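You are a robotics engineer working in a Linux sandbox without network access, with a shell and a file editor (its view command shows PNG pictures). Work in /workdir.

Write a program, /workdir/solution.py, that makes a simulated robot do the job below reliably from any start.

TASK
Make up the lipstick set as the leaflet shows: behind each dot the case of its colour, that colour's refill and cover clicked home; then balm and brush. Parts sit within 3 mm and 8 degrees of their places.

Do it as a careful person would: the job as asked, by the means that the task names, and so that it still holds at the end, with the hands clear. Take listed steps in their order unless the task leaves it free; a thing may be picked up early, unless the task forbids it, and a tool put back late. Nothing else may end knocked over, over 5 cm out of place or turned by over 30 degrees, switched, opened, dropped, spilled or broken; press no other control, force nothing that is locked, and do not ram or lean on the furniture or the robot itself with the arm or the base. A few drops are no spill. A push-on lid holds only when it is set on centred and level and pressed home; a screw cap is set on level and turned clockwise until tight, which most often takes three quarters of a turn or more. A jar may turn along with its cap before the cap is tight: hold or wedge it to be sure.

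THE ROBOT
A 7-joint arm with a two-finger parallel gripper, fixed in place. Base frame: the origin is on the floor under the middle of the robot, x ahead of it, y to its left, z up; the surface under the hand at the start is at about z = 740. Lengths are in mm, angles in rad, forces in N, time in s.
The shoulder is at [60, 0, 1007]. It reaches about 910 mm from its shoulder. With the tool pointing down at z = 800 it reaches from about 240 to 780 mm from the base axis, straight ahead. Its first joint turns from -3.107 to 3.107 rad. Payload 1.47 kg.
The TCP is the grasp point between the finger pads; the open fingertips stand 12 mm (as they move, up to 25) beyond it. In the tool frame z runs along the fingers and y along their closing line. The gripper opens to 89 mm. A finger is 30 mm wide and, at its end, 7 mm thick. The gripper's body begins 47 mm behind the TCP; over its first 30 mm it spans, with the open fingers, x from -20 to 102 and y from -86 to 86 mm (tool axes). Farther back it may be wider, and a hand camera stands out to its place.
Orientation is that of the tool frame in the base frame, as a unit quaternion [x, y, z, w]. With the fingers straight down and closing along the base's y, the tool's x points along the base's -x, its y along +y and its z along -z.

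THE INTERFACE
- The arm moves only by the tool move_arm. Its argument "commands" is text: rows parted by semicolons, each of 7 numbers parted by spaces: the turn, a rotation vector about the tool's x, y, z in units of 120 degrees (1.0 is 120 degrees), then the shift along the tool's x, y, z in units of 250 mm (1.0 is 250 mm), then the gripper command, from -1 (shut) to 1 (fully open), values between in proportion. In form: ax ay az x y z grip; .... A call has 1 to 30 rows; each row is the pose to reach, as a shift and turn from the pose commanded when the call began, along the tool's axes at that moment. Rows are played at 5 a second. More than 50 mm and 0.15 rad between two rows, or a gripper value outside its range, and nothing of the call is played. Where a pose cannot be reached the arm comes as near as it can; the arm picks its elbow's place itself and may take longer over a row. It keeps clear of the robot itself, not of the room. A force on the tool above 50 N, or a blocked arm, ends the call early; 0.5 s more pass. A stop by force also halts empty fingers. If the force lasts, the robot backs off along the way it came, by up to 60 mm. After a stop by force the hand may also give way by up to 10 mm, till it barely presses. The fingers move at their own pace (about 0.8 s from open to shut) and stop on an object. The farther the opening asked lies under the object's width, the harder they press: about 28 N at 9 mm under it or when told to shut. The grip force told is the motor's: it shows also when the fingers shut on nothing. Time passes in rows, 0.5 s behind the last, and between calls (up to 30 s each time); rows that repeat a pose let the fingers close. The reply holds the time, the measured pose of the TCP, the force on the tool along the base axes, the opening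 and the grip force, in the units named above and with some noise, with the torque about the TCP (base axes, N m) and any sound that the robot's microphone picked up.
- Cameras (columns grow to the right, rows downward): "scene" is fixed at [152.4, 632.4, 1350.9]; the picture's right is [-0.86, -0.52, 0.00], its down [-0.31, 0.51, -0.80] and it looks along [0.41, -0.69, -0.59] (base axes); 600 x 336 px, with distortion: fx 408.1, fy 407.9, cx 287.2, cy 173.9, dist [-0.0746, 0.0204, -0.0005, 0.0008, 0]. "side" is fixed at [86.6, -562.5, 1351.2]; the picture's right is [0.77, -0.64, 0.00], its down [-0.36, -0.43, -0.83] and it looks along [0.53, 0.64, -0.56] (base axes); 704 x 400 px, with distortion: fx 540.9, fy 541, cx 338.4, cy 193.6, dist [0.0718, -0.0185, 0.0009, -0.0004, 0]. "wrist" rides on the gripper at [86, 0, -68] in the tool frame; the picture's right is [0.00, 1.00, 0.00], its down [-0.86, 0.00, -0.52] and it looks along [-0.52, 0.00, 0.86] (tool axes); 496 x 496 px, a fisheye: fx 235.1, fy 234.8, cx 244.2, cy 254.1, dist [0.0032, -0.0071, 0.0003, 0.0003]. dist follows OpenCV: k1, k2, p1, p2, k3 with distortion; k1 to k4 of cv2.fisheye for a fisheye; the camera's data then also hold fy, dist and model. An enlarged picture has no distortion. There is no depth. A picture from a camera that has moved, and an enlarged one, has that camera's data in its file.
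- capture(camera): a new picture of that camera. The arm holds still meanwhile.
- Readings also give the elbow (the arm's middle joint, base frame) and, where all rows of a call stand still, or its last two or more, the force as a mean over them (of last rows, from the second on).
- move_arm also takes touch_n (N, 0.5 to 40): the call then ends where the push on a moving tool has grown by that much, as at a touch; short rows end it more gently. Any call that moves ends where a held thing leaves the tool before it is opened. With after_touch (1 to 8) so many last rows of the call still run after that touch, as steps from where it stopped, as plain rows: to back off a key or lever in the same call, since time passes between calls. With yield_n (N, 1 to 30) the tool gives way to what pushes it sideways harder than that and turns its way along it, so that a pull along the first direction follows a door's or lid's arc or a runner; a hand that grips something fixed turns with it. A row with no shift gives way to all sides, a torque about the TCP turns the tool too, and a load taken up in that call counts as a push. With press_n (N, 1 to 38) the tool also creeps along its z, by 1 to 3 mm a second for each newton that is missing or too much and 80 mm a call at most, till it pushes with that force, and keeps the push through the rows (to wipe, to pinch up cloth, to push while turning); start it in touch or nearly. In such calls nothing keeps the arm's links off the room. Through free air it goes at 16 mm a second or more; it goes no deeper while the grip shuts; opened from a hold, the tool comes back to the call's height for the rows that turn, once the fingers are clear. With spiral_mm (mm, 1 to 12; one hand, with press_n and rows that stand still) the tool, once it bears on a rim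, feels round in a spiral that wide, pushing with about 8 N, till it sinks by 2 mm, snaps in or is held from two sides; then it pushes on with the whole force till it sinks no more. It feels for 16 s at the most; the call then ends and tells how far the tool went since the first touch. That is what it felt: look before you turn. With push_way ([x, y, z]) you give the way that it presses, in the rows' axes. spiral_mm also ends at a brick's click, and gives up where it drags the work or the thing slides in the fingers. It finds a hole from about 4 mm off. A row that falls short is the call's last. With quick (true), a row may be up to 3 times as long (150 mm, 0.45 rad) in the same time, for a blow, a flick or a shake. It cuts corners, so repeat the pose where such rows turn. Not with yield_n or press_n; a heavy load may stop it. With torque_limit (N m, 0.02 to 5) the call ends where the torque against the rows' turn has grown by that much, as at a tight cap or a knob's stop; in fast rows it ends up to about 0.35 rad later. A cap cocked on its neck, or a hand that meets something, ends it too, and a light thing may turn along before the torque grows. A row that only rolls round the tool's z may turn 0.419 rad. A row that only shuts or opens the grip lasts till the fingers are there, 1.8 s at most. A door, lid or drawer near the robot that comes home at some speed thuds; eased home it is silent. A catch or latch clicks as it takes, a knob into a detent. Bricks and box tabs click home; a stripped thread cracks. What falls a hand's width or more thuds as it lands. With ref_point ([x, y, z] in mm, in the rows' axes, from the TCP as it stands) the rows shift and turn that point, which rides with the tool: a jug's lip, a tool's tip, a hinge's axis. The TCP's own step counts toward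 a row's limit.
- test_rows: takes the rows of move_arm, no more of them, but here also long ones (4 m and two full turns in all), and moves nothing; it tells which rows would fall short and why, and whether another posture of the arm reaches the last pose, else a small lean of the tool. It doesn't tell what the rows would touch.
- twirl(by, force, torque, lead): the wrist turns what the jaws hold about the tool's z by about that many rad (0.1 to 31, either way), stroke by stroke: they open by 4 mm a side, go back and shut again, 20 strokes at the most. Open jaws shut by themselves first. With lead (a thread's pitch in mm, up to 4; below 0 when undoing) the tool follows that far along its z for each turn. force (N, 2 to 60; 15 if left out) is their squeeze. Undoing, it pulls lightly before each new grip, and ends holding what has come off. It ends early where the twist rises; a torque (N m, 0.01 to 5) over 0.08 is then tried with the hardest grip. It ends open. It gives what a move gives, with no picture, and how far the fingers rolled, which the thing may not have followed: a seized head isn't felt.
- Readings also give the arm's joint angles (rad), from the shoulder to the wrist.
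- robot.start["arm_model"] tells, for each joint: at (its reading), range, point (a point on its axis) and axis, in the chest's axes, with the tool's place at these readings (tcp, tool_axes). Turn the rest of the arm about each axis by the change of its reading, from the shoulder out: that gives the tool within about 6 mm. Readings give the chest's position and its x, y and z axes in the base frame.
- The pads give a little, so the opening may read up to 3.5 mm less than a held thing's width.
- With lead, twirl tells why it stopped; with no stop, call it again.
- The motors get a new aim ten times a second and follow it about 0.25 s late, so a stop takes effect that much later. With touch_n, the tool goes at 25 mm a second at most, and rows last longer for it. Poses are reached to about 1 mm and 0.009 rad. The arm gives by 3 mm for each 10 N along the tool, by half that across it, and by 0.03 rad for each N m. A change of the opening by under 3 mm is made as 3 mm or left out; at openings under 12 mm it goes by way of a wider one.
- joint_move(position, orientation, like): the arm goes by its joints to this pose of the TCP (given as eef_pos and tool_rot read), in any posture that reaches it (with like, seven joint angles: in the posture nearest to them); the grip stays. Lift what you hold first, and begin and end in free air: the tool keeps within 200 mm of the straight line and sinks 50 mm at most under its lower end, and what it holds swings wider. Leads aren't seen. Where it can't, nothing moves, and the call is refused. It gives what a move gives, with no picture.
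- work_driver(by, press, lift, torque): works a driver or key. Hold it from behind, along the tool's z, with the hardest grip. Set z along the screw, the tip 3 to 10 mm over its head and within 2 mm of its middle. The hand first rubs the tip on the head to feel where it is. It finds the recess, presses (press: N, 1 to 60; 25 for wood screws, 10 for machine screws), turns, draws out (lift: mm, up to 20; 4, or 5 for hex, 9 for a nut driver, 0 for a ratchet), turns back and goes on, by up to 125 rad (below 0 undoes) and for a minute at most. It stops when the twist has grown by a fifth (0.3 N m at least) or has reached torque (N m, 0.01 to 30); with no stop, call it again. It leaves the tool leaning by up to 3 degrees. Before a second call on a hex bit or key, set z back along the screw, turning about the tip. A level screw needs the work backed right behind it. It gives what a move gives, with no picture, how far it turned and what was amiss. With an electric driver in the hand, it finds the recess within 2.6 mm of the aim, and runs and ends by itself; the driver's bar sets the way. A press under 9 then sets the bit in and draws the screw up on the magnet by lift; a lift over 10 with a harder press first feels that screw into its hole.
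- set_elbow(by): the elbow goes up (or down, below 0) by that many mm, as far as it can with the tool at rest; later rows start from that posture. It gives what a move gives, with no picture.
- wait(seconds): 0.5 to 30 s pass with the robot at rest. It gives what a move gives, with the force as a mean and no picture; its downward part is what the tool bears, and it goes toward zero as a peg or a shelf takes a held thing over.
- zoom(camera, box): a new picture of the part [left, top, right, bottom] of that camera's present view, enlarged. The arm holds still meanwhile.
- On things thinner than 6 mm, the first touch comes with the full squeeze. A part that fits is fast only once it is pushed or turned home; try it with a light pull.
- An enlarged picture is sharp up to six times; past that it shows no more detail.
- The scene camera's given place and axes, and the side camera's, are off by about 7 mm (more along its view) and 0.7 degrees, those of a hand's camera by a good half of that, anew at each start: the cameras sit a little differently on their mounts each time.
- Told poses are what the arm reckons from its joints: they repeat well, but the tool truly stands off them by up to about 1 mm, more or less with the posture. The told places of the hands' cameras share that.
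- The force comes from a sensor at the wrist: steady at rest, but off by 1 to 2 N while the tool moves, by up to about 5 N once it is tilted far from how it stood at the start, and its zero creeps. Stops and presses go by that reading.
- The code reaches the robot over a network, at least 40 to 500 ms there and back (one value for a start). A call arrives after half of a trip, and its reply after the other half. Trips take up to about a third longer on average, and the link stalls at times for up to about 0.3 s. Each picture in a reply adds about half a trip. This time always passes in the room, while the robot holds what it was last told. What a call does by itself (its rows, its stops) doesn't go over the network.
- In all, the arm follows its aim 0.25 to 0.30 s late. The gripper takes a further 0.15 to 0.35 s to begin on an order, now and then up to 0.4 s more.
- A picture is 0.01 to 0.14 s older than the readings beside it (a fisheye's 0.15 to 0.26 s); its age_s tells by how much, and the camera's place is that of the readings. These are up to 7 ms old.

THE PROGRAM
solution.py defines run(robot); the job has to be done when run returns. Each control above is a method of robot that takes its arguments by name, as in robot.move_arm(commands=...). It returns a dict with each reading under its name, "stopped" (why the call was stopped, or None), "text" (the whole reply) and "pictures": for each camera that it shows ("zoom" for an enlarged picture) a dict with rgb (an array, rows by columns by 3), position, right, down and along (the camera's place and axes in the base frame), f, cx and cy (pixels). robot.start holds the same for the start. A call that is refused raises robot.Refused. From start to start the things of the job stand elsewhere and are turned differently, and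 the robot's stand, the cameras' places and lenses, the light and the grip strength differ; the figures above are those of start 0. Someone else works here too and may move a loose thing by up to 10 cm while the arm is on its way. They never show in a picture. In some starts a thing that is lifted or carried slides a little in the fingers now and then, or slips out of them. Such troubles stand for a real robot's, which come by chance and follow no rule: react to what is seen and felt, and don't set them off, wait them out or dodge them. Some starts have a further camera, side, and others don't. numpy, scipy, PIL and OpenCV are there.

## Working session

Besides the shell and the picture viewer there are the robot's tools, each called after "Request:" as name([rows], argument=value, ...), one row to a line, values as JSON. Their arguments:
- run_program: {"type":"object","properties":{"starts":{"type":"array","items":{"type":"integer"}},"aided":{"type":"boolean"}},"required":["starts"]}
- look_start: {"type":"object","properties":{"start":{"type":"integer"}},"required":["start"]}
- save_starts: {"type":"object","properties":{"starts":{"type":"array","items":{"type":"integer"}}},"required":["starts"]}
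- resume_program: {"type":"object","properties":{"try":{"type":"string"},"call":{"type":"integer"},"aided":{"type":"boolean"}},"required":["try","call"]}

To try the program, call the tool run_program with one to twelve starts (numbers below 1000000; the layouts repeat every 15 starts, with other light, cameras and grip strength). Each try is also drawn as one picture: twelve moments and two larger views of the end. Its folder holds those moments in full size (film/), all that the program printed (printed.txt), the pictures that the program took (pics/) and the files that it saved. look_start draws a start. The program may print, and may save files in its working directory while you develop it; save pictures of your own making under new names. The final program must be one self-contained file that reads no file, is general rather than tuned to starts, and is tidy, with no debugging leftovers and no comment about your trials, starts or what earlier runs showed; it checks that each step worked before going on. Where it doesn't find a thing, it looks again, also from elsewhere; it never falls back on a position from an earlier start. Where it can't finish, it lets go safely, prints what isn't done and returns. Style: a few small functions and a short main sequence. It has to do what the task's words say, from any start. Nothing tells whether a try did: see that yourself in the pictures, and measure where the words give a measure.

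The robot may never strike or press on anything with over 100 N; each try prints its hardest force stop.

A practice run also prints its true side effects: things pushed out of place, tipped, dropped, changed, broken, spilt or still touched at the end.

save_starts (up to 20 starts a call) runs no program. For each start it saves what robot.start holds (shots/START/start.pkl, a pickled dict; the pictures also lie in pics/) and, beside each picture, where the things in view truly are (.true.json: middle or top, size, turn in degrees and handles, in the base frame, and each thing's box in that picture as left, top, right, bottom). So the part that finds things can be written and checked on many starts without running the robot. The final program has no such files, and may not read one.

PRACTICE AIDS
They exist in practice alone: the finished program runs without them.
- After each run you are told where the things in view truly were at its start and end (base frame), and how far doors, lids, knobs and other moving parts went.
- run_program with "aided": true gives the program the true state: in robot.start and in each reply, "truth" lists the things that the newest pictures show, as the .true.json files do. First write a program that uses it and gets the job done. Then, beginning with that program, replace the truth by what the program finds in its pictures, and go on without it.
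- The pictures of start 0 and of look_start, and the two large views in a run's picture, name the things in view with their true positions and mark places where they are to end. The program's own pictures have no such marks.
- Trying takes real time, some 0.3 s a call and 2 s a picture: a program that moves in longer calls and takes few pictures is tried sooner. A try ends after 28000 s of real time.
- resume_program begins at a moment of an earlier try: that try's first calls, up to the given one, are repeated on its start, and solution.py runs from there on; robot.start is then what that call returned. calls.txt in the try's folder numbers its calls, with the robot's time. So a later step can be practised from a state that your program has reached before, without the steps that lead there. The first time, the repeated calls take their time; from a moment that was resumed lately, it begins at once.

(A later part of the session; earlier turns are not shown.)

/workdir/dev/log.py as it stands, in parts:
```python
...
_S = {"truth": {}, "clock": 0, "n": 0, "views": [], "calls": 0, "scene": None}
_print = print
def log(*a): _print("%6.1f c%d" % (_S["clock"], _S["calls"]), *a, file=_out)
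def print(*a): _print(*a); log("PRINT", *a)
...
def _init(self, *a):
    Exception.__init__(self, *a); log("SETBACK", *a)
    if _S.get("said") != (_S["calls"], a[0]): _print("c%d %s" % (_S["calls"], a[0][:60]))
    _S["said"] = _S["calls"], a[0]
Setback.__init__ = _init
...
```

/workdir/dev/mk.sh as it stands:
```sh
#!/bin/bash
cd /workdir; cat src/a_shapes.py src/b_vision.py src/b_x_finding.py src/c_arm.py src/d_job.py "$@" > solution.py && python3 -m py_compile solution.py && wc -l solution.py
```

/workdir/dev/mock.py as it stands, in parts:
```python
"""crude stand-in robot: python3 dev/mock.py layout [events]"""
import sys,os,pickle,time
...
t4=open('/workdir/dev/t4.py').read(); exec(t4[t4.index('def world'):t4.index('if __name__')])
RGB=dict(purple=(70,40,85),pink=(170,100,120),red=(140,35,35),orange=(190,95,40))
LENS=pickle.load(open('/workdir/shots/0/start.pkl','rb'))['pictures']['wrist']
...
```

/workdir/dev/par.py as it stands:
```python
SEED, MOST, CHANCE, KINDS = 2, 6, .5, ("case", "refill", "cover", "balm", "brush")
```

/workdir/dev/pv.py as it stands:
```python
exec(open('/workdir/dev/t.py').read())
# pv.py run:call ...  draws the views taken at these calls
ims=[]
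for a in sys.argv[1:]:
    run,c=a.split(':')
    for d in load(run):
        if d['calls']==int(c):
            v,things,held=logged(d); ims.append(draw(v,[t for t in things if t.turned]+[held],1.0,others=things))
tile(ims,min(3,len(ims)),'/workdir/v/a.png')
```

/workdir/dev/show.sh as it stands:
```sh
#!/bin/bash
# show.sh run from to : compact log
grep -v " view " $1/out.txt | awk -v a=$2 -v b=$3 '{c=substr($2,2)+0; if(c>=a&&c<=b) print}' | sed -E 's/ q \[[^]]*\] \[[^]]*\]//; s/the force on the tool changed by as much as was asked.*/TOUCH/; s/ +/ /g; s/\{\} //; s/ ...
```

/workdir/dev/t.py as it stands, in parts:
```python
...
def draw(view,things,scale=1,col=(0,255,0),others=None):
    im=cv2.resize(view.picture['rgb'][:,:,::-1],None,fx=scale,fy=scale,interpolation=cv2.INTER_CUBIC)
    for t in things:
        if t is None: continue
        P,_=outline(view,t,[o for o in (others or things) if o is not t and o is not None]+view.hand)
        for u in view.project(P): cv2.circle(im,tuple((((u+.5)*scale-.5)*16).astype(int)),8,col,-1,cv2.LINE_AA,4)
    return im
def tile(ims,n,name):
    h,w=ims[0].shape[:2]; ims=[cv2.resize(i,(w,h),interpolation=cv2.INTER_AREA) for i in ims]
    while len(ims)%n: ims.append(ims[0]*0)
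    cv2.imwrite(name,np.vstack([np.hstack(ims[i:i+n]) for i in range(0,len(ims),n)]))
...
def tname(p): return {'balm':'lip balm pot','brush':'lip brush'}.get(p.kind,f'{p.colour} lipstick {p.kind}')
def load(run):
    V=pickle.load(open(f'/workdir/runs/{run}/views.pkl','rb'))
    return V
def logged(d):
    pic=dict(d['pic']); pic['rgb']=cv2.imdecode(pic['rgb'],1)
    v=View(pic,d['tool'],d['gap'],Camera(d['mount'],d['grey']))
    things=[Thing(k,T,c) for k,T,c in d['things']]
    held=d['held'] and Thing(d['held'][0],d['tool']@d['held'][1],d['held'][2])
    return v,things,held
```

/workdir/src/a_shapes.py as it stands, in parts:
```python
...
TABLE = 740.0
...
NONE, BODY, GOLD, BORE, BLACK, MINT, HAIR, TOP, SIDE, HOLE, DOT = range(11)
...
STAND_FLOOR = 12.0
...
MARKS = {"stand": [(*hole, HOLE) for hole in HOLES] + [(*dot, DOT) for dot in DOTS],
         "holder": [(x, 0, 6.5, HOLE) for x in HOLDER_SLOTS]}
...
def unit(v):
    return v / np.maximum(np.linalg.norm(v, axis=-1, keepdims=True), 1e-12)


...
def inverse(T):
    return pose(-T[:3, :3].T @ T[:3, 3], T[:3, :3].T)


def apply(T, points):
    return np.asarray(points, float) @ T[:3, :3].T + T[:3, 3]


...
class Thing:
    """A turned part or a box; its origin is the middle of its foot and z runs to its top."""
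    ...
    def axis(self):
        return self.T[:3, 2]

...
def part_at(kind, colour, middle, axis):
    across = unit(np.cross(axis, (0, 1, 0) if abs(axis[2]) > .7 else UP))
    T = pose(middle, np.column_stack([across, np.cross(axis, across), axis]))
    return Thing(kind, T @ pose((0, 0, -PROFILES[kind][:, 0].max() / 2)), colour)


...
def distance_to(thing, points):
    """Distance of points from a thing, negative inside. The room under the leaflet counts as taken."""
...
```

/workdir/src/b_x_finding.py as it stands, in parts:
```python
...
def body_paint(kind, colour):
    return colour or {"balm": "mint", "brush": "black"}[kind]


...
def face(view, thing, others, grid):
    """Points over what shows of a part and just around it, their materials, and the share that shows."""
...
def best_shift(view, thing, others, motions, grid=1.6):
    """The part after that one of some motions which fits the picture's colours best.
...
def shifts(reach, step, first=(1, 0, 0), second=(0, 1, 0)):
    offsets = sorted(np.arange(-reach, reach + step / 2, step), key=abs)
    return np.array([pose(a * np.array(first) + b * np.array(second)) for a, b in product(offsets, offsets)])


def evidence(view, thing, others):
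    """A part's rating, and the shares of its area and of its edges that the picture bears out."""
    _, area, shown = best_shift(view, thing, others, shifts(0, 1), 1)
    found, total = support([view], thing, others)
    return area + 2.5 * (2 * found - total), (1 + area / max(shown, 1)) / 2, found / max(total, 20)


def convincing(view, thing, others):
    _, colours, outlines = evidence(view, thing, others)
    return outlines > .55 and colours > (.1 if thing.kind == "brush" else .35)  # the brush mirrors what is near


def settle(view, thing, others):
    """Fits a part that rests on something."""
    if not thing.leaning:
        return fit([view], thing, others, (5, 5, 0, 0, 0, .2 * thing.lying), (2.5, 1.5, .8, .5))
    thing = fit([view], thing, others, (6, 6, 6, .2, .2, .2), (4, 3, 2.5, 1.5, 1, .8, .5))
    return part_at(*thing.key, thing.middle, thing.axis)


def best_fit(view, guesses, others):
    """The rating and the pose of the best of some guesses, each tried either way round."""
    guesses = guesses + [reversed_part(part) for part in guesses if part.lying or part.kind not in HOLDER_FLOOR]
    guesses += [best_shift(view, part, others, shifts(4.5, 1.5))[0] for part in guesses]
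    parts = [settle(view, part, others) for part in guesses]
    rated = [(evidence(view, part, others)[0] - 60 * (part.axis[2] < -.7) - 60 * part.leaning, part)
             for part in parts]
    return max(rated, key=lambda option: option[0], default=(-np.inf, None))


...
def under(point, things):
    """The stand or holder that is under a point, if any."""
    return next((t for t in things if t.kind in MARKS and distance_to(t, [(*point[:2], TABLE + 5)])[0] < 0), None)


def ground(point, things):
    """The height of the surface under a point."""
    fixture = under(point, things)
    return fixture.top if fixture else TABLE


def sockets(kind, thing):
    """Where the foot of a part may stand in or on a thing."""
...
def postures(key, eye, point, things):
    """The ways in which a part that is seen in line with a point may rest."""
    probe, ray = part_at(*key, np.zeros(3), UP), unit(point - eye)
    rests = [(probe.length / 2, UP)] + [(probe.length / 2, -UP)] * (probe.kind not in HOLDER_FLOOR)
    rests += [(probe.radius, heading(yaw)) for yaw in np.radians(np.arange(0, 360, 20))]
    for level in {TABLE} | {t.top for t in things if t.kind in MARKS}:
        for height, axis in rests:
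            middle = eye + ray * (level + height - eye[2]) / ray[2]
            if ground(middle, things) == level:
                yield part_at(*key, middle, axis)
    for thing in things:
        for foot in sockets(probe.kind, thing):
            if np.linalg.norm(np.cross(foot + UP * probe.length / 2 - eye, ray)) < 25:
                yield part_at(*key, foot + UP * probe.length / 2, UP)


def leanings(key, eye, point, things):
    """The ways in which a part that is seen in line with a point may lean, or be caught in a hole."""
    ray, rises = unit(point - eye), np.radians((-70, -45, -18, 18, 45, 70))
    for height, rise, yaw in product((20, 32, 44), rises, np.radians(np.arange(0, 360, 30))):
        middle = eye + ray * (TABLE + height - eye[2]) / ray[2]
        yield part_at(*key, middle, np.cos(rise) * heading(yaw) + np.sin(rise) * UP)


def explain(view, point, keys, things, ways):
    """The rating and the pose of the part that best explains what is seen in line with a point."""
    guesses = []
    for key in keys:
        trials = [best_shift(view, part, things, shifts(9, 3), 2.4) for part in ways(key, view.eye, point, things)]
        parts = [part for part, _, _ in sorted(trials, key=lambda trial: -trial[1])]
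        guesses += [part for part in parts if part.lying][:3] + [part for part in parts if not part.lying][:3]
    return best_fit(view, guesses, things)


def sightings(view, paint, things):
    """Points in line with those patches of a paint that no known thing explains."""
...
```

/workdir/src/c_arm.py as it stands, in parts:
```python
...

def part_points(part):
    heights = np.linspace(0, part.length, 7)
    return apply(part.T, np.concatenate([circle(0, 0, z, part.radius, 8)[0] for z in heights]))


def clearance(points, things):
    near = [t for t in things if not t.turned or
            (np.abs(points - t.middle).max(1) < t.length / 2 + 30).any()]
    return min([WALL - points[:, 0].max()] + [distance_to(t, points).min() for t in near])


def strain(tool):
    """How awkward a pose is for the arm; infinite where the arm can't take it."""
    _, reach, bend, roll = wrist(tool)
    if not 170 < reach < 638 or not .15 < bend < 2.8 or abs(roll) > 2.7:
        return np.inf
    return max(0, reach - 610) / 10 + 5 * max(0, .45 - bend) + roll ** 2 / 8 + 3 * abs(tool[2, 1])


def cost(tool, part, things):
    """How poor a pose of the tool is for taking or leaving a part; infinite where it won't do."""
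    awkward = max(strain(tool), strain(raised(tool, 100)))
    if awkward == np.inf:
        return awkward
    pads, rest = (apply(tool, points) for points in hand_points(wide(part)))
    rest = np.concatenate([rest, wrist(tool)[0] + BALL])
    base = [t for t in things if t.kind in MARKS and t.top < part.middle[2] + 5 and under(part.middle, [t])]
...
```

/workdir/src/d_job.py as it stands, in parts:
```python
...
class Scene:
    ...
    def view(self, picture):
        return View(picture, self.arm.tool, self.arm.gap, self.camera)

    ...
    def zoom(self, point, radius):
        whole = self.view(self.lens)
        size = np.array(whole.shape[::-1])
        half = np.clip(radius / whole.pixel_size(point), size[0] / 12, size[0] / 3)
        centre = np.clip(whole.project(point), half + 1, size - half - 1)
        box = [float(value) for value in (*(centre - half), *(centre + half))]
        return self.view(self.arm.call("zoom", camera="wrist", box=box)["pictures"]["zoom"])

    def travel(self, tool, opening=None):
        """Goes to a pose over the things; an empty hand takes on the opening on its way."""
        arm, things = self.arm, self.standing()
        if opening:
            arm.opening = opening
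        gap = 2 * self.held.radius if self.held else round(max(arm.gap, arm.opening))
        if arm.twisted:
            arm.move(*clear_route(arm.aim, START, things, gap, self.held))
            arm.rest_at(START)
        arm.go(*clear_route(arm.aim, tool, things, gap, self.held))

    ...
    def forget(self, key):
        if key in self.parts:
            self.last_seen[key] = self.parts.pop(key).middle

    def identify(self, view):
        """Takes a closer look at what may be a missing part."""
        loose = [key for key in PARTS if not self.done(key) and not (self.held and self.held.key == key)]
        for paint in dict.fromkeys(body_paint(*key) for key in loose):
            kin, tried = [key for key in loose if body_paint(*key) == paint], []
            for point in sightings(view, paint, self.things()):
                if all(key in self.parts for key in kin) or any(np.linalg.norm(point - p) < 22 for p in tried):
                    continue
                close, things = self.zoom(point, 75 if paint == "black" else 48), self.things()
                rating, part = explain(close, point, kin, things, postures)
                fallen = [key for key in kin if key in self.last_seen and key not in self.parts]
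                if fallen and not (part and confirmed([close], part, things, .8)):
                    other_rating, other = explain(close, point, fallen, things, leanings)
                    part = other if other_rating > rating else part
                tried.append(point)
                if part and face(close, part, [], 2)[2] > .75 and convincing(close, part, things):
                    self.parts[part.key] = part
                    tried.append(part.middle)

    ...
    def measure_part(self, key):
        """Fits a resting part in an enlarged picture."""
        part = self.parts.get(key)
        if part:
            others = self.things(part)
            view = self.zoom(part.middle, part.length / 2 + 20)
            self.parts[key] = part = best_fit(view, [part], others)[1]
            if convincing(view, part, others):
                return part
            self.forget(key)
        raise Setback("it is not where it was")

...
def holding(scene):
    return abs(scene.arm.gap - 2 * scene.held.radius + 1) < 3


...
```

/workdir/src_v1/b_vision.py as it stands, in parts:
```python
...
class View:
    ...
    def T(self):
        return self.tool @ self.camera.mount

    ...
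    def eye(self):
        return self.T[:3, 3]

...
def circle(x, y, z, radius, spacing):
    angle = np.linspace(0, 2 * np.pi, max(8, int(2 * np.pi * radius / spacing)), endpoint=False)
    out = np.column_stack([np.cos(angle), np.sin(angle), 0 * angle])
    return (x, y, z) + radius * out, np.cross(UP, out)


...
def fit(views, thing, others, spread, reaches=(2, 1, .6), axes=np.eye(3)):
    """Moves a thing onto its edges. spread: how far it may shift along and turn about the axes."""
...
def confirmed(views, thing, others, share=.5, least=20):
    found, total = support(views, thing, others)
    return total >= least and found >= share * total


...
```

View /workdir/v/a.png

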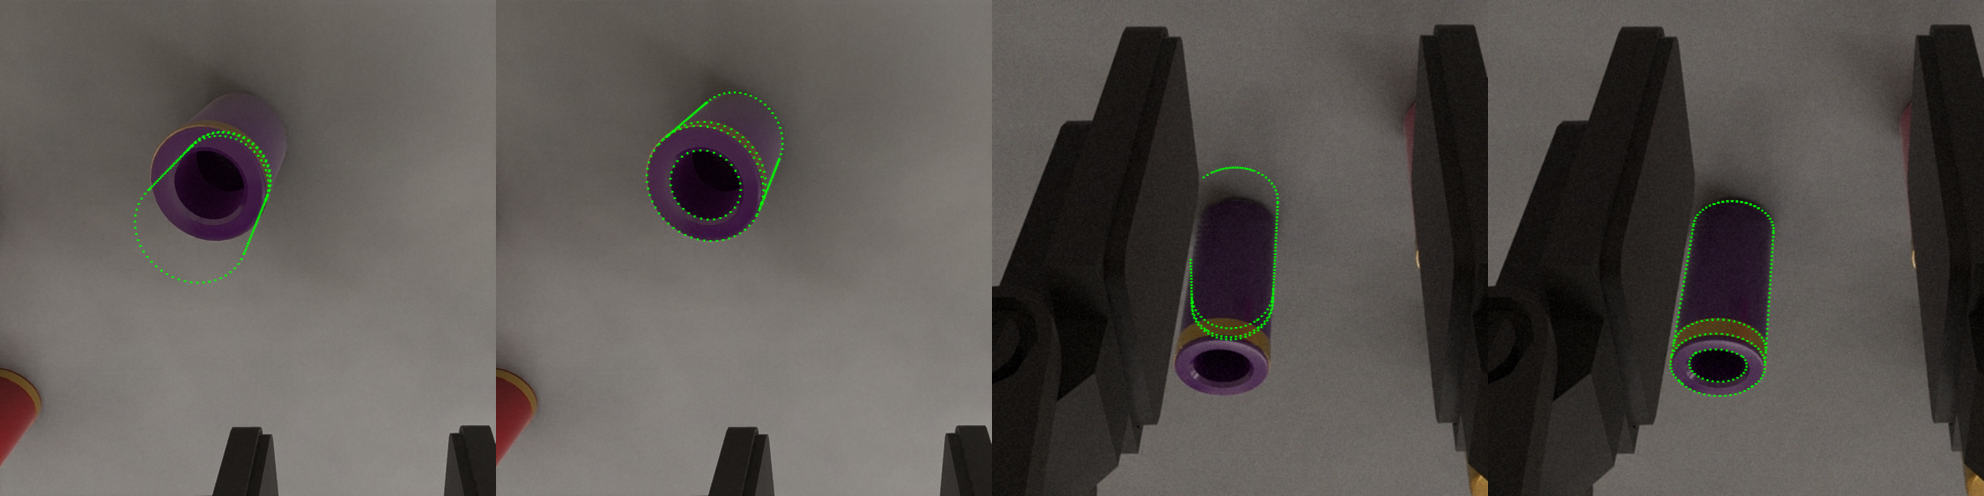

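```bash
cd /workdir && dev/show.sh runs/016_start6 215 320 200 | grep -E "seen|SETBACK|PLAN" | awk '!s[$3$4$5$6$7$8]++' | cut -c1-170 | head -24; echo; dev/show.sh runs/016_start6 430 490 200 | grep -E "seen|SETBACK|PLAN" | cut -c1-170 | grep -v "no grip"| head -24; echo;  dev/show.sh runs/016_start10 520 660 200 | grep -E "seen|SETBACK|PLAN" | awk '!s[$3$4$5$6$7$8]++' | cut -c1-170 | head -30
```

```text
 324.0 c221 == PLAN orange refill [ 698.98 -209.27 774.51] [-60. -0. 0.] -> seat cost 0.2
 327.0 c224 seen orange refill [ 698.37 -208.73 774.51] [0. 0. 1.] True [657.27 0.99 1. ] err [-0.63 -0.73 -0.49] tilt 0
 353.7 c243 == PLAN pink refill [ 720.36 -500.67 748. ] [-19. 35. 0.] (->, array([ 560., -360., 748.]), array([0.58, 0.81, 0. ])) cost 5.1
 358.2 c246 seen pink refill [ 719.31 -500.58 748. ] [ 0.95 -0.32 0. ] True [892.46 0.91 0.93] err [-1.69 -0.58 0. ] tilt 90
 382.8 c262 == PLAN pink refill [ 560.4 -360.55 748. ] [-126. 50. 0.] (->, array([ 560. , -360. , 767.51]), array([0., 0., 1.])) cost 0.7
 390.2 c266 seen pink refill [ 561.4 -360.53 748. ] [0.59 0.81 0. ] True [930.77 0.92 0.95] err [-0.6 -0.53 0. ] tilt 90
 412.5 c279 == PLAN pink refill [ 559.84 -360.22 767.51] [-30. -0. 0.] -> seat cost 0.0
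 416.8 c282 seen pink refill [ 560.01 -360.32 767.51] [0. 0. 1.] True [730.94 0.94 1. ] err [ 0.01 -0.32 -0.49] tilt 0
 430.6 c289 SETBACK TEST DROP pink refill
 435.7 c293 seen pink cover [530.41 -91.65 750.5 ] [-0.74 -0.67 0. ] True [83.99 0.97 0.9 ] err [ -31.59 -368.65 -11.5 ] tilt 0
 439.3 c296 seen pink refill [532.54 -90.2 774.23] [0.16 0.55 0.82] True [503.48 0.97 0.7 ] err [ -8.46 2.8 -22.77] tilt 27
 439.3 c296 SETBACK no grip reaches the pink refill
 439.3 c296 SETBACK the pink refill is wedged in
 451.6 c302 == PLAN red refill [ 696.27 -259.22 774.51] [-15. -0. 0.] -> seat cost 1.5
 457.3 c305 seen red refill [ 695.11 -258.85 774.51] [0. 0. 1.] True [549.56 0.86 1. ] err [-0.89 -0.85 -0.49] tilt 0
 471.6 c312 SETBACK TEST DROP red refill
 476.7 c316 seen red refill [527.6 -72.67 778. ] [-0.54 -0.84 0. ] True [435.57 0.6 0.94] err [-0.4 -0.67 0. ] tilt 90
 476.7 c316 SETBACK no grip reaches the red refill
 476.7 c316 SETBACK the red refill is wedged in

 682.1 c431 seen red refill [499.79 -66.01 748. ] [-0.78 -0.63 0. ] True [211.72 0.96 0.69] err [-18.21 -0.01 -30. ] tilt 90
 688.6 c433 == PLAN red refill [499.79 -66.01 748. ] [39. 0. -0.] (->, array([ 420., -120., 748.]), array([0.32, 0.95, 0. ])) cost 4.0
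 695.3 c436 seen red refill [500.95 -68.44 748. ] [-0.72 -0.7 0. ] False [-242.31 -0.01 0.19] err [-17.05 -2.44 -30. ] tilt 90
 695.3 c436 SETBACK it is not where it was
 696.8 c439 seen red refill [517.85 -67.11 778. ] [-0.7 -0.71 0. ] True [600.09 0.76 0.81] err [-0.15 -1.11 0. ] tilt 90
 696.8 c439 == PLAN red refill [517.85 -67.11 778. ] [ 45. 0. -12.] (->, array([ 420., -120., 748.]), array([0.32, 0.95, 0. ])) cost 3.2
 704.0 c442 seen red refill [517.67 -67.34 778. ] [-0.7 -0.71 0. ] True [616.32 0.77 0.8 ] err [-0.33 -1.34 0. ] tilt 90
 712.6 c446 SETBACK it is not in the fingers
 717.4 c450 seen red refill [523.08 -61.11 778. ] [-0.74 -0.67 0. ] True [531.87 0.7 0.83] err [-0.92 -1.11 0. ] tilt 90
 717.4 c450 == PLAN red refill [523.08 -61.11 778. ] [ 42. 0. -12.] (->, array([ 420., -120., 748.]), array([0.32, 0.95, 0. ])) cost 6.8
 724.0 c453 seen red refill [523.14 -60.59 778. ] [-0.74 -0.67 0. ] True [485.23 0.7 0.79] err [-0.86 -0.59 0. ] tilt 90
 732.8 c457 SETBACK it is not in the fingers
 737.6 c461 seen red refill [525.98 -57.38 778. ] [-0.96 -0.26 0. ] True [609.01 0.71 0.89] err [-0.02 -0.38 0. ] tilt 90
 737.6 c461 == PLAN red refill [525.98 -57.38 778. ] [15. 0. -0.] (->, array([ 420., -120., 748.]), array([0.32, 0.95, 0. ])) cost 1.4
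 744.4 c464 seen red refill [526.35 -56.96 778. ] [-0.96 -0.26 0. ] True [541.66 0.66 0.9 ] err [0.35 0.04 0. ] tilt 90
 753.2 c468 SETBACK it is not in the fingers
 757.9 c472 seen red refill [502.6 -70.33 768.13] [-0.95 -0.29 0.11] True [617.29 0.83 0.96] err [-5.4 -2.33 -9.87] tilt 91
 757.9 c472 == PLAN red refill [502.6 -70.33 768.13] [17. -7. -0.] (->, array([ 420., -120., 748.]), array([0.32, 0.95, 0. ])) cost 0.1
 765.0 c475 seen red refill [505.35 -68.97 774.78] [-0.95 -0.3 0.01] True [599.28 0.74 0.83] err [-2.65 -0.97 -3.22] tilt 91
 765.0 c475 SETBACK things have moved
 765.0 c475 == PLAN red refill [505.35 -68.97 774.78] [17. -1. 12.] (->, array([ 420., -120., 748.]), array([-0.32, -0.95, 0. ])) cost 0.7
 767.7 c478 seen red refill [505.77 -68.25 774.78] [-0.95 -0.3 0.01] True [579.58 0.72 0.84] err [-2.23 -0.25 -3.22] tilt 91
 776.7 c482 SETBACK it is not in the fingers
 781.4 c486 seen red refill [501.26 -68.41 774.87] [-0.94 -0.34 0.01] True [589.58 0.73 0.83] err [-1.74 -1.41 -3.13] tilt 91

 772.0 c520 seen red cover [631.69 135.72 780.5 ] [-0.28 0.96 0. ] True [1208.58 0.87 0.95] err [-1.31 -0.28 0.5 ] tilt 90
 780.2 c526 seen red cover [631.91 135.81 780.5 ] [-0.28 0.96 0. ] True [1173.53 0.87 0.95] err [-1.09 -1.19 0.5 ] tilt 90
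 780.2 c526 SETBACK no grip reaches the red cover
 785.8 c529 seen red cover [631.91 135.83 780.5 ] [-0.28 0.96 0. ] True [1195.37 0.88 0.96] err [-1.09 -1.17 0.5 ] tilt 90
 794.0 c535 seen red cover [631.99 136.06 780.5 ] [-0.28 0.96 0. ] True [1246.55 0.88 0.96] err [-1.01 -0.94 0.5 ] tilt 90
 799.6 c538 seen red cover [632.1 135.89 780.5 ] [-0.28 0.96 0. ] True [1188.09 0.87 0.95] err [-0.9 -1.11 0.5 ] tilt 90
 807.6 c544 seen red cover [632.01 135.77 780.5 ] [-0.28 0.96 0. ] True [1173.86 0.87 0.95] err [-0.99 -1.23 0.5 ] tilt 90
 813.0 c547 seen red cover [631.97 135.88 780.5 ] [-0.28 0.96 0. ] True [1220.66 0.87 0.95] err [-1.03 -1.12 0.5 ] tilt 90
 821.2 c553 seen red cover [632.01 136.07 780.5 ] [-0.28 0.96 0. ] True [1241.24 0.87 0.96] err [-0.99 -0.93 0.5 ] tilt 90
 826.6 c556 seen red cover [632.02 136.13 780.5 ] [-0.28 0.96 0. ] True [1250.67 0.87 0.97] err [-0.98 -0.87 0.5 ] tilt 90
 834.7 c562 seen red cover [631.93 136.45 780.5 ] [-0.28 0.96 0. ] True [1237.35 0.88 0.97] err [-1.07 -0.55 0.5 ] tilt 90
 840.3 c565 seen red cover [632.03 136.35 780.5 ] [-0.28 0.96 0. ] True [1220.1 0.87 0.95] err [-0.97 -0.65 0.5 ] tilt 90
 848.7 c571 seen red cover [631.78 136.48 780.5 ] [-0.28 0.96 0. ] True [1216.27 0.87 0.96] err [-1.22 -0.52 0.5 ] tilt 90
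 854.5 c574 seen red cover [632.01 136.55 780.5 ] [-0.28 0.96 0. ] True [1230.94 0.88 0.97] err [-0.99 -0.45 0.5 ] tilt 90
 862.5 c580 seen red cover [631.85 136.19 780.5 ] [-0.28 0.96 0. ] True [1249.38 0.88 0.96] err [-1.15 -0.81 0.5 ] tilt 90
 868.1 c583 seen red cover [632.2 136.22 780.5 ] [-0.28 0.96 0. ] True [1199.62 0.88 0.96] err [-0.8 -0.78 0.5 ] tilt 90
 876.2 c589 seen red cover [631.96 136.12 780.5 ] [-0.28 0.96 0. ] True [1201.01 0.87 0.96] err [-1.04 -0.88 0.5 ] tilt 90
 876.2 c589 == PLAN balm [451.06 44.61 758.01] [-0. -0. 0.] -> seat cost 0.0
 880.6 c592 seen balm [450.67 45.11 758.01] [0. 0. 1.] True [969.94 0.74 0.9 ] err [-1.33 -0.89 0.01] tilt 0
 893.9 c599 SETBACK TEST DROP balm
 899.3 c603 seen balm [583.85 96.62 765.94] [0.36 0.13 0.92] True [638.16 0.72 0.9 ] err [ -0.15 -0.38 -15.06] tilt 42
 899.3 c603 == PLAN balm [583.85 96.62 765.94] [45. 9. 10.] (->, array([500. , 0. , 758.01]), array([0., 0., 1.])) cost 5.9
 904.7 c606 seen balm [582.54 99.16 767.22] [0.42 0.05 0.91] True [760.42 0.78 0.89] err [ -1.46 2.16 -13.78] tilt 42
 904.7 c606 SETBACK things have moved
 906.3 c608 SETBACK no grip reaches the balm
 906.3 c608 SETBACK the balm is wedged in
 929.1 c620 == PLAN brush [ 646.99 -319.84 795.51] [-30. -0. 0.] -> seat cost 0.2
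 935.1 c623 seen brush [ 645.91 -319.21 795.51] [0. 0. 1.] True [509.64 0.6 0.96] err [-1.09 -0.21 0.51] tilt 0
 983.2 c643 SETBACK the arm was stopped on its way
 998.7 c652 seen red cover [632.11 136.19 780.5 ] [-0.28 0.96 0. ] True [1209.36 0.88 0.97] err [-0.89 -0.81 0.5 ] tilt 90
```

```bash
cd /workdir && dev/show.sh runs/016_start10 527 536 200 | cut -c1-170; python3 dev/pv.py 016_start10:529 016_start10:603 016_start10:606 016_start6:293 016_start6:296 016_start6:442
```

```text
 785.8 c527 mv 4 [626.1 140.1 884.8] [ 16.1 0. -14.5] F [0. 0.4 0.3] g 32.1 0.1 
 785.8 c529 seen red cover [631.91 135.83 780.5 ] [-0.28 0.96 0. ] True [1195.37 0.88 0.96] err [-1.09 -1.17 0.5 ] tilt 90
 789.6 c530 mv 4 [626.2 140. 884.7] [ 16.1 -0.1 -14. ] F [-0.1 0.5 0.3] g 32.1 0.0 
 791.8 c531 mv 14 {touch_n: 4.0} [626.7 139.9 855.3] [ 16.1 -0.1 -14.1] F [-0.2 0.8 1.4] g 32.1 0.5 stopped in row 8: TOUCH
 791.8 c531 forget (cover, red)
 792.8 c532 mv 2 [626.8 139.9 884.5] [ 16.1 -0.1 -14. ] F [-0.1 0.3 0.6] g 32.1 0.0 
 794.0 c533 mv 3 [626.8 140. 884.3] [ 16.1 -0.1 -14. ] F [0. 0.5 0.4] g 32.1 0.0 
 794.0 c535 seen red cover [631.99 136.06 780.5 ] [-0.28 0.96 0. ] True [1246.55 0.88 0.96] err [-1.01 -0.94 0.5 ] tilt 90
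 794.0 c535 SETBACK no grip reaches the red cover
 799.6 c536 mv 4 [626.7 140. 885.1] [ 16.1 0.2 -14.5] F [0. 0.4 0.4] g 32.1 0.0 
```

View /workdir/v/a.png

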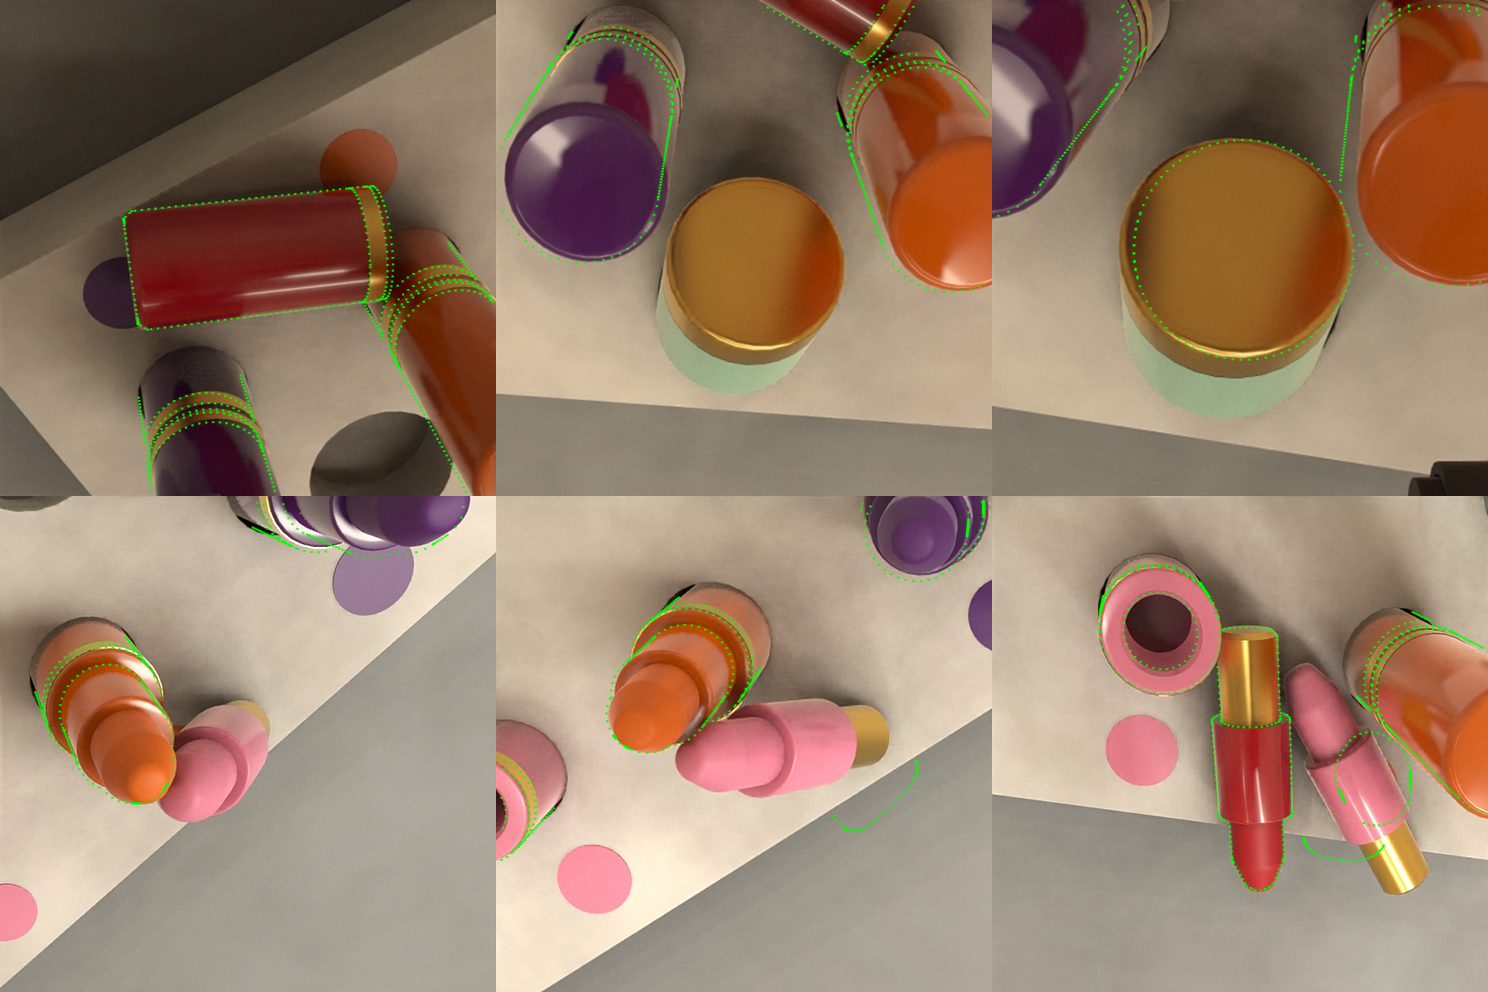

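```bash
cd /workdir && python3 - <<'E'
def sub(f,a,b):
    s=open(f).read(); assert s.count(a)==1,(f,a,s.count(a)); open(f,'w').write(s.replace(a,b))
F='src/c_arm.py'
sub(F,'''def part_points(part):
    heights = np.linspace(0, part.length, 7)
    return apply(part.T, np.concatenate([circle(0, 0, z, part.radius, 8)[0] for z in heights]))


''','')
F='src/b_x_finding.py'
sub(F,'''def settle(view, thing, others):
    """Fits a part that rests on something."""
    if not thing.leaning:
        return fit([view], thing, others, (5, 5, 0, 0, 0, .2 * thing.lying), (2.5, 1.5, .8, .5))
    thing = fit([view], thing, others, (6, 6, 6, .2, .2, .2), (4, 3, 2.5, 1.5, 1, .8, .5))
    return part_at(*thing.key, thing.middle, thing.axis)
''','''def part_points(part):
    heights = np.linspace(0, part.length, 7)
    return apply(part.T, np.concatenate([circle(0, 0, z, part.radius, 8)[0] for z in heights]))


def possible(part, things, slack=4):
    """Whether a part could rest so: not sunk into the table, stand or holder, and propped if it leans."""
    points = part_points(part)
    depths = [TABLE - points[:, 2]]
    for thing in (t for t in things if t.kind in MARKS):
        x, y, z = apply(inverse(thing.T), points).T
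        beside_holes = [np.maximum(np.hypot(x - a, y - b) - r, (STAND_FLOOR if thing.kind == "stand" else 5) - z)
                        for a, b, r, mark in MARKS[thing.kind] if mark == HOLE]
        depths.append(np.min([-distance_to(thing, points), *beside_holes], axis=0))
    propped = not part.leaning or any(distance_to(thing, points).min() < slack for thing in things)
    return propped and np.max(depths) < slack


def settle(view, part, others):
    """Fits a part that rests on something."""
    if not part.leaning:
        return fit([view], part, others, (5, 5, 0, 0, 0, .2 * part.lying), (2.5, 1.5, .8, .5))
    sight = part_at(*part.key, part.middle, unit(part.middle - view.eye)).T[:3, :3]
    part = fit([view], part, others, (6, 6, 25, .2, .2, .2), (4, 3, 2.5, 1.5, 1, .8, .5), sight)
    return part_at(*part.key, part.middle, part.axis)
''')
sub(F,'''             for part in parts]
    return max(rated''','''             for part in parts if possible(part, others)]
    return max(rated''')
sub(F,'''product((20, 32, 44), rises''','''product((20, 32, 44, 56, 68), rises''')
sub(F,'''        trials = [best_shift(view, part, things, shifts(9, 3), 2.4) for part in ways(key, view.eye, point, things)]
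''','''        trials = [best_shift(view, part, things, shifts(9, 3), 2.4)
                  for part in ways(key, view.eye, point, things) if possible(part, things, 10)]
''')
s=open(F).read()
s+='''

def recognise(view, point, keys, fallen, things):
    """The part that an enlarged picture shows near a point, if any. Those that have fallen may lean."""
    options = [explain(view, point, keys, things, postures)]
    if not (options[0][1] and confirmed([view], options[0][1], things, .8)):
        seen = sightings(view, body_paint(*keys[0]), things)
        nearest = min(seen, key=lambda other: np.linalg.norm(other - point), default=point)
        options += [explain(view, nearest, keys, things, postures), explain(view, nearest, fallen, things, leanings)]
    part = max(options, key=lambda option: option[0])[1]
    return part if part and face(view, part, [], 2)[2] > .75 and convincing(view, part, things) else None
'''
open(F,'w').write(s)
F='src/d_job.py'
sub(F,'''        if opening:
''','''        if opening is not None:
''')
sub(F,'''                close, things = self.zoom(point, 75 if paint == "black" else 48), self.things()
                rating, part = explain(close, point, kin, things, postures)
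                fallen = [key for key in kin if key in self.last_seen and key not in self.parts]
                if fallen and not (part and confirmed([close], part, things, .8)):
                    other_rating, other = explain(close, point, fallen, things, leanings)
                    part = other if other_rating > rating else part
                tried.append(point)
                if part and face(close, part, [], 2)[2] > .75 and convincing(close, part, things):
                    self.parts[part.key] = part
''','''                close = self.zoom(point, 75 if paint == "black" else 48)
                fallen = [key for key in kin if key in self.last_seen and key not in self.parts]
                part = recognise(close, point, kin, fallen, self.things())
                tried.append(point)
                if part:
                    self.parts[part.key] = part
''')
sub(F,'''            if convincing(view, part, others):
                return part
            self.forget(key)''','''            if part and convincing(view, part, others):
                self.parts[key] = part
                return part
            self.forget(key)''')
sub(F,'''            self.parts[key] = part = best_fit(view, [part], others)[1]''','''            part = best_fit(view, [part], others)[1]''')
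sub(F,'''    return abs(scene.arm.gap - 2 * scene.held.radius + 1) < 3''','''    return 1.1 * scene.held.radius < scene.arm.gap < 2 * scene.held.radius + 2''')
E
cat > dev/t6.py <<'E'
exec(open('/workdir/dev/t.py').read())
ims=[]
for run,c,key,kinds in (('016_start10',603,('balm',''),['balm']),('016_start6',293,('refill','pink'),['refill','cover']),('016_start6',296,('refill','pink'),['refill','cover']),('015_start6',96,('case','orange'),['case','refill','cover']),('014_start0',60,('case','purple'),['case','refill','cover']),
    ('016_start7',43,('case','purple'),['case','refill','cover']),('016_start12',41,('case','purple'),['case','refill','cover']),('016_start6',431,('refill','red'),['refill','cover']),('016_start6',472,('refill','red'),['refill','cover']),('014_start2',207,('refill','purple'),['refill','cover']),('014_start2',121,('case','red'),['case','refill','cover']),('014_start0',142,('case','pink'),['case','refill','cover'])):
    d=[d for d in load(run) if d['calls']==c][0]; v,things,held=logged(d); point=d['args'][0]
    things=[t for t in things if t.key!=key and possible(t,[x for x in things if x is not t]) or not t.turned]
    t0=time.time(); p=recognise(v,point,[(k,key[1]) for k in kinds],[key],things); tr=d['truth'][tname(Thing(key[0],None,key[1]))]
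    print(run,c,key,'%.1f s'%(time.time()-t0),p and (p.name,p.middle-tr['centre'],round(np.degrees(np.arccos(p.axis[2]))),tr['tilt'],np.array(evidence(v,p,things))))
    ims+= [draw(v,[p],1.0,others=things+[p])]
tile([cv2.resize(i,(380,380)) for i in ims],4,'v/a.png')
E
python3 dev/t6.py
```

```text
016_start10 603 ('balm', '') 4.5 s ('balm', array([-2.5 , -2.58, -4.79]), 61, 42, array([388.  ,   0.63,   0.56]))
016_start6 293 ('refill', 'pink') 3.8 s None
016_start6 296 ('refill', 'pink') 4.8 s ('pink refill', array([-0.39, -0.35,  0.69]), 28, 27, array([660.06,   0.86,   1.  ]))
015_start6 96 ('case', 'orange') 7.3 s ('orange case', array([-1.29, -0.48,  0.24]), 32, 31, array([1212.71,    0.93,    0.94]))
014_start0 60 ('case', 'purple') 6.8 s ('purple case', array([-1.26, -2.78,  1.77]), 34, 27, array([757.96,   0.87,   0.98]))
016_start7 43 ('case', 'purple') 4.6 s ('purple case', array([-0.45, -0.27,  0.  ]), 0, 0, array([680.92,   0.81,   0.8 ]))
016_start12 41 ('case', 'purple') 4.6 s ('purple case', array([-0.76, -0.46,  0.  ]), 0, 0, array([1215.29,    0.91,    0.97]))
016_start6 431 ('refill', 'red') 4.2 s ('red refill', array([-2.54, -4.05,  1.34]), 107, 90, array([211.38,   0.76,   0.69]))
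016_start6 472 ('refill', 'red') 4.2 s ('red refill', array([-8.75, -3.11, -3.75]), 108, 91, array([298.01,   0.68,   0.62]))
014_start2 207 ('refill', 'purple') 4.5 s ('purple refill', array([-3.15, -0.47, -4.02]), 1, 0, array([300.76,   0.71,   0.9 ]))
014_start2 121 ('case', 'red') 4.6 s ('red case', array([ 0.3 , -1.95, -0.5 ]), 90, 90, array([764.81,   0.83,   0.71]))
014_start0 142 ('case', 'pink') 4.7 s ('pink case', array([-0.73, -0.51, -0.5 ]), 90, 90, array([1104.43,    0.91,    0.95]))
```

View /workdir/v/a.png

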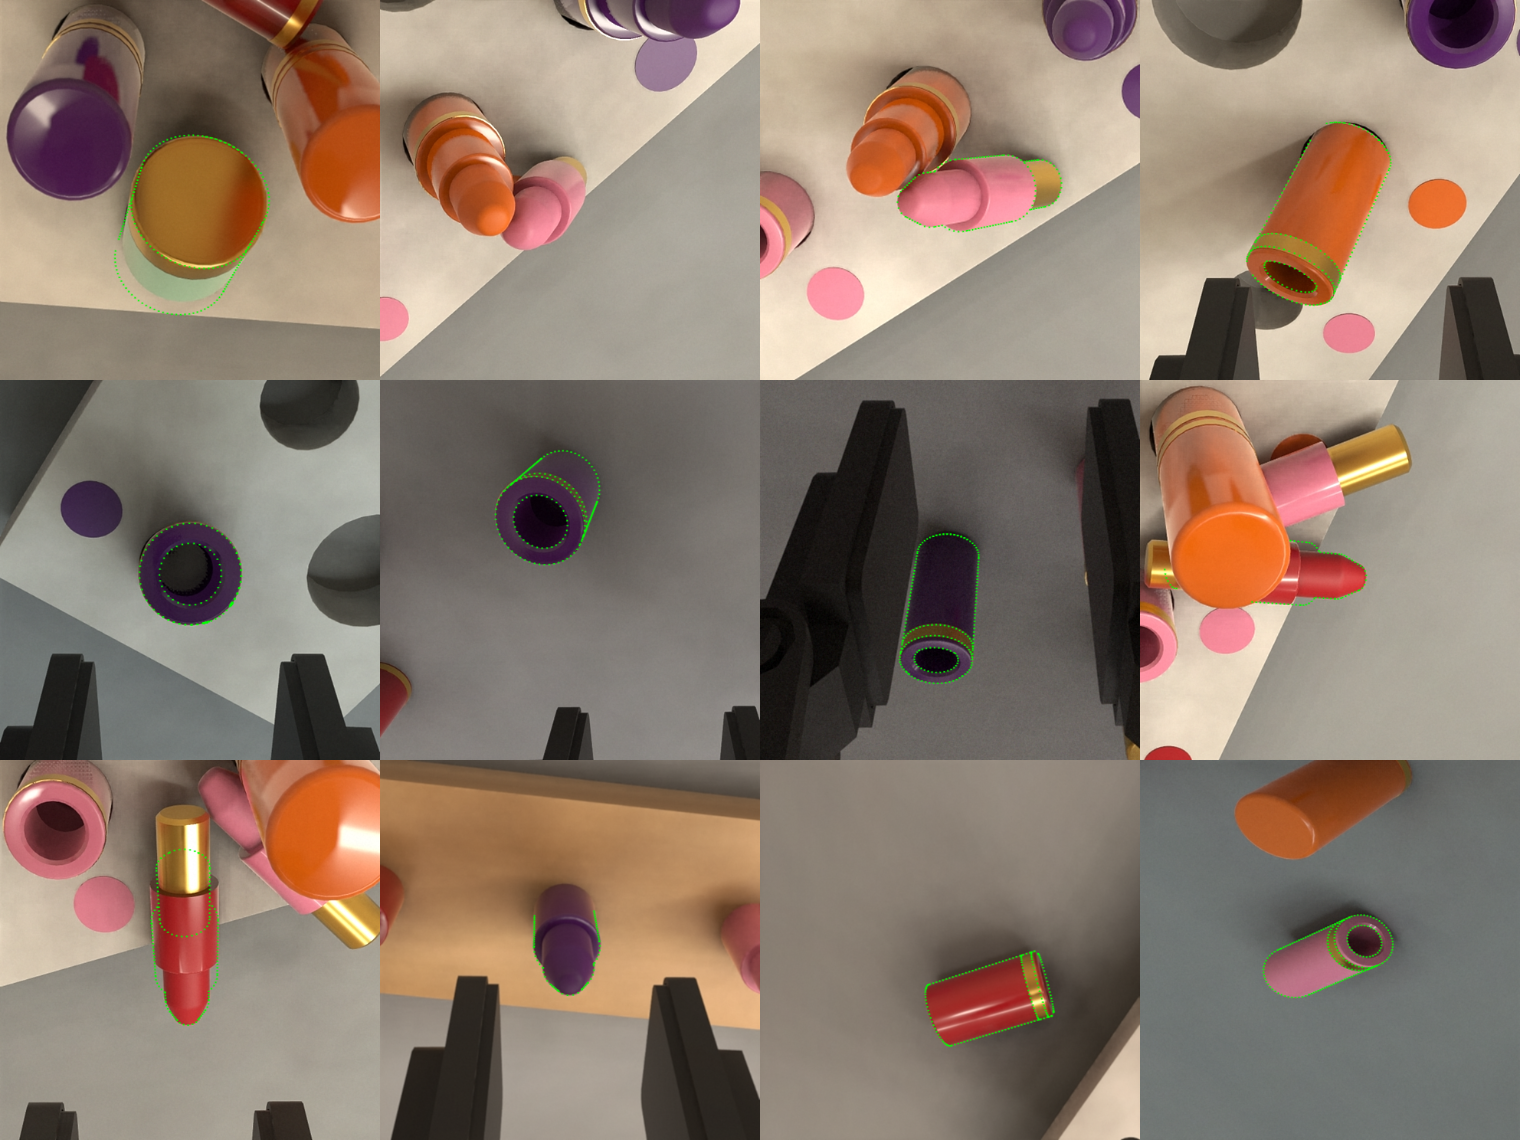

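```bash
cd /workdir && python3 - <<'E'
def sub(f,a,b):
    s=open(f).read(); assert s.count(a)==1,(f,a,s.count(a)); open(f,'w').write(s.replace(a,b))
F='src/b_x_finding.py'
sub(F,'''    propped = not part.leaning or any(distance_to(thing, points).min() < slack for thing in things)
    return propped and np.max(depths) < slack''','''    on_table = not part.leaning and depths[0].max() > -2
    return np.max(depths) < slack and (on_table or any(distance_to(t, points).min() < slack for t in things))''')
sub(F,'''"""Whether a part could rest so: not sunk into the table, stand or holder, and propped if it leans."""''','''"""Whether a part could rest so: not sunk into anything, and level on the table or else propped."""''')
sub(F,'''            middle = eye + ray * (level + height - eye[2]) / ray[2]
            if ground(middle, things) == level:
                yield part_at(*key, middle, axis)
''','''            yield part_at(*key, eye + ray * (level + height - eye[2]) / ray[2], axis)
''')
sub(F,'''def ground(point, things):
    """The height of the surface under a point."""
    fixture = under(point, things)
    return fixture.top if fixture else TABLE


''','')
sub(F,'''if part.lying][:3] +''','''if part.lying][:4] +''')
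s=open('dev/mock.py').read()
s=s.replace("RGB=dict(","def ground(p,things):\n    f=under(p,things); return f.top if f else TABLE\nRGB=dict(",1); open('dev/mock.py','w').write(s)
s=open('dev/log.py').read()
s=s.replace('''if _S.get("said") != (_S["calls"], a[0]): _print("c%d %s" % (_S["calls"], a[0][:60]))
    _S["said"] = _S["calls"], a[0]''','''_S[a[0]] = _S.get(a[0], 0) + 1
    if _S[a[0]] < 4: _print("c%d %s" % (_S["calls"], a[0][:60]))''')
open('dev/log.py','w').write(s)
E
grep -n "ground(" src/*.py; python3 dev/t6.py | cut -c1-150; echo 'SEED, MOST, CHANCE, KINDS = 3, 5, .4, ("case", "refill", "cover", "balm", "brush")' > dev/par.py; dev/mk.sh dev/log.py dev/par.py dev/drop.py
```

```text
016_start10 603 ('balm', '') 5.0 s ('balm', array([-2.5 , -2.58, -4.79]), 61, 42, array([388.  ,   0.63,   0.56]))
016_start6 293 ('refill', 'pink') 4.5 s None
016_start6 296 ('refill', 'pink') 5.1 s ('pink refill', array([-0.39, -0.35,  0.69]), 28, 27, array([660.06,   0.86,   1.  ]))
015_start6 96 ('case', 'orange') 7.6 s ('orange case', array([-1.29, -0.48,  0.24]), 32, 31, array([1212.71,    0.93,    0.94]))
014_start0 60 ('case', 'purple') 7.2 s ('purple case', array([-1.26, -2.78,  1.77]), 34, 27, array([757.96,   0.87,   0.98]))
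016_start7 43 ('case', 'purple') 5.1 s ('purple case', array([-0.45, -0.27,  0.  ]), 0, 0, array([680.92,   0.81,   0.8 ]))
016_start12 41 ('case', 'purple') 5.9 s ('purple case', array([-0.76, -0.46,  0.  ]), 0, 0, array([1215.29,    0.91,    0.97]))
016_start6 431 ('refill', 'red') 5.0 s ('red refill', array([-2.54, -4.05,  1.34]), 107, 90, array([211.38,   0.76,   0.69]))
016_start6 472 ('refill', 'red') 1.6 s ('red refill', array([-0.33, -0.43,  0.  ]), 90, 91, array([653.22,   0.73,   0.93]))
014_start2 207 ('refill', 'purple') 5.7 s ('purple refill', array([-3.15, -0.47, -4.02]), 1, 0, array([300.76,   0.71,   0.9 ]))
014_start2 121 ('case', 'red') 5.0 s ('red case', array([ 0.3 , -1.95, -0.5 ]), 90, 90, array([764.81,   0.83,   0.71]))
014_start0 142 ('case', 'pink') 6.3 s ('pink case', array([-0.73, -0.51, -0.5 ]), 90, 90, array([1104.43,    0.91,    0.95]))
1795 solution.py
```

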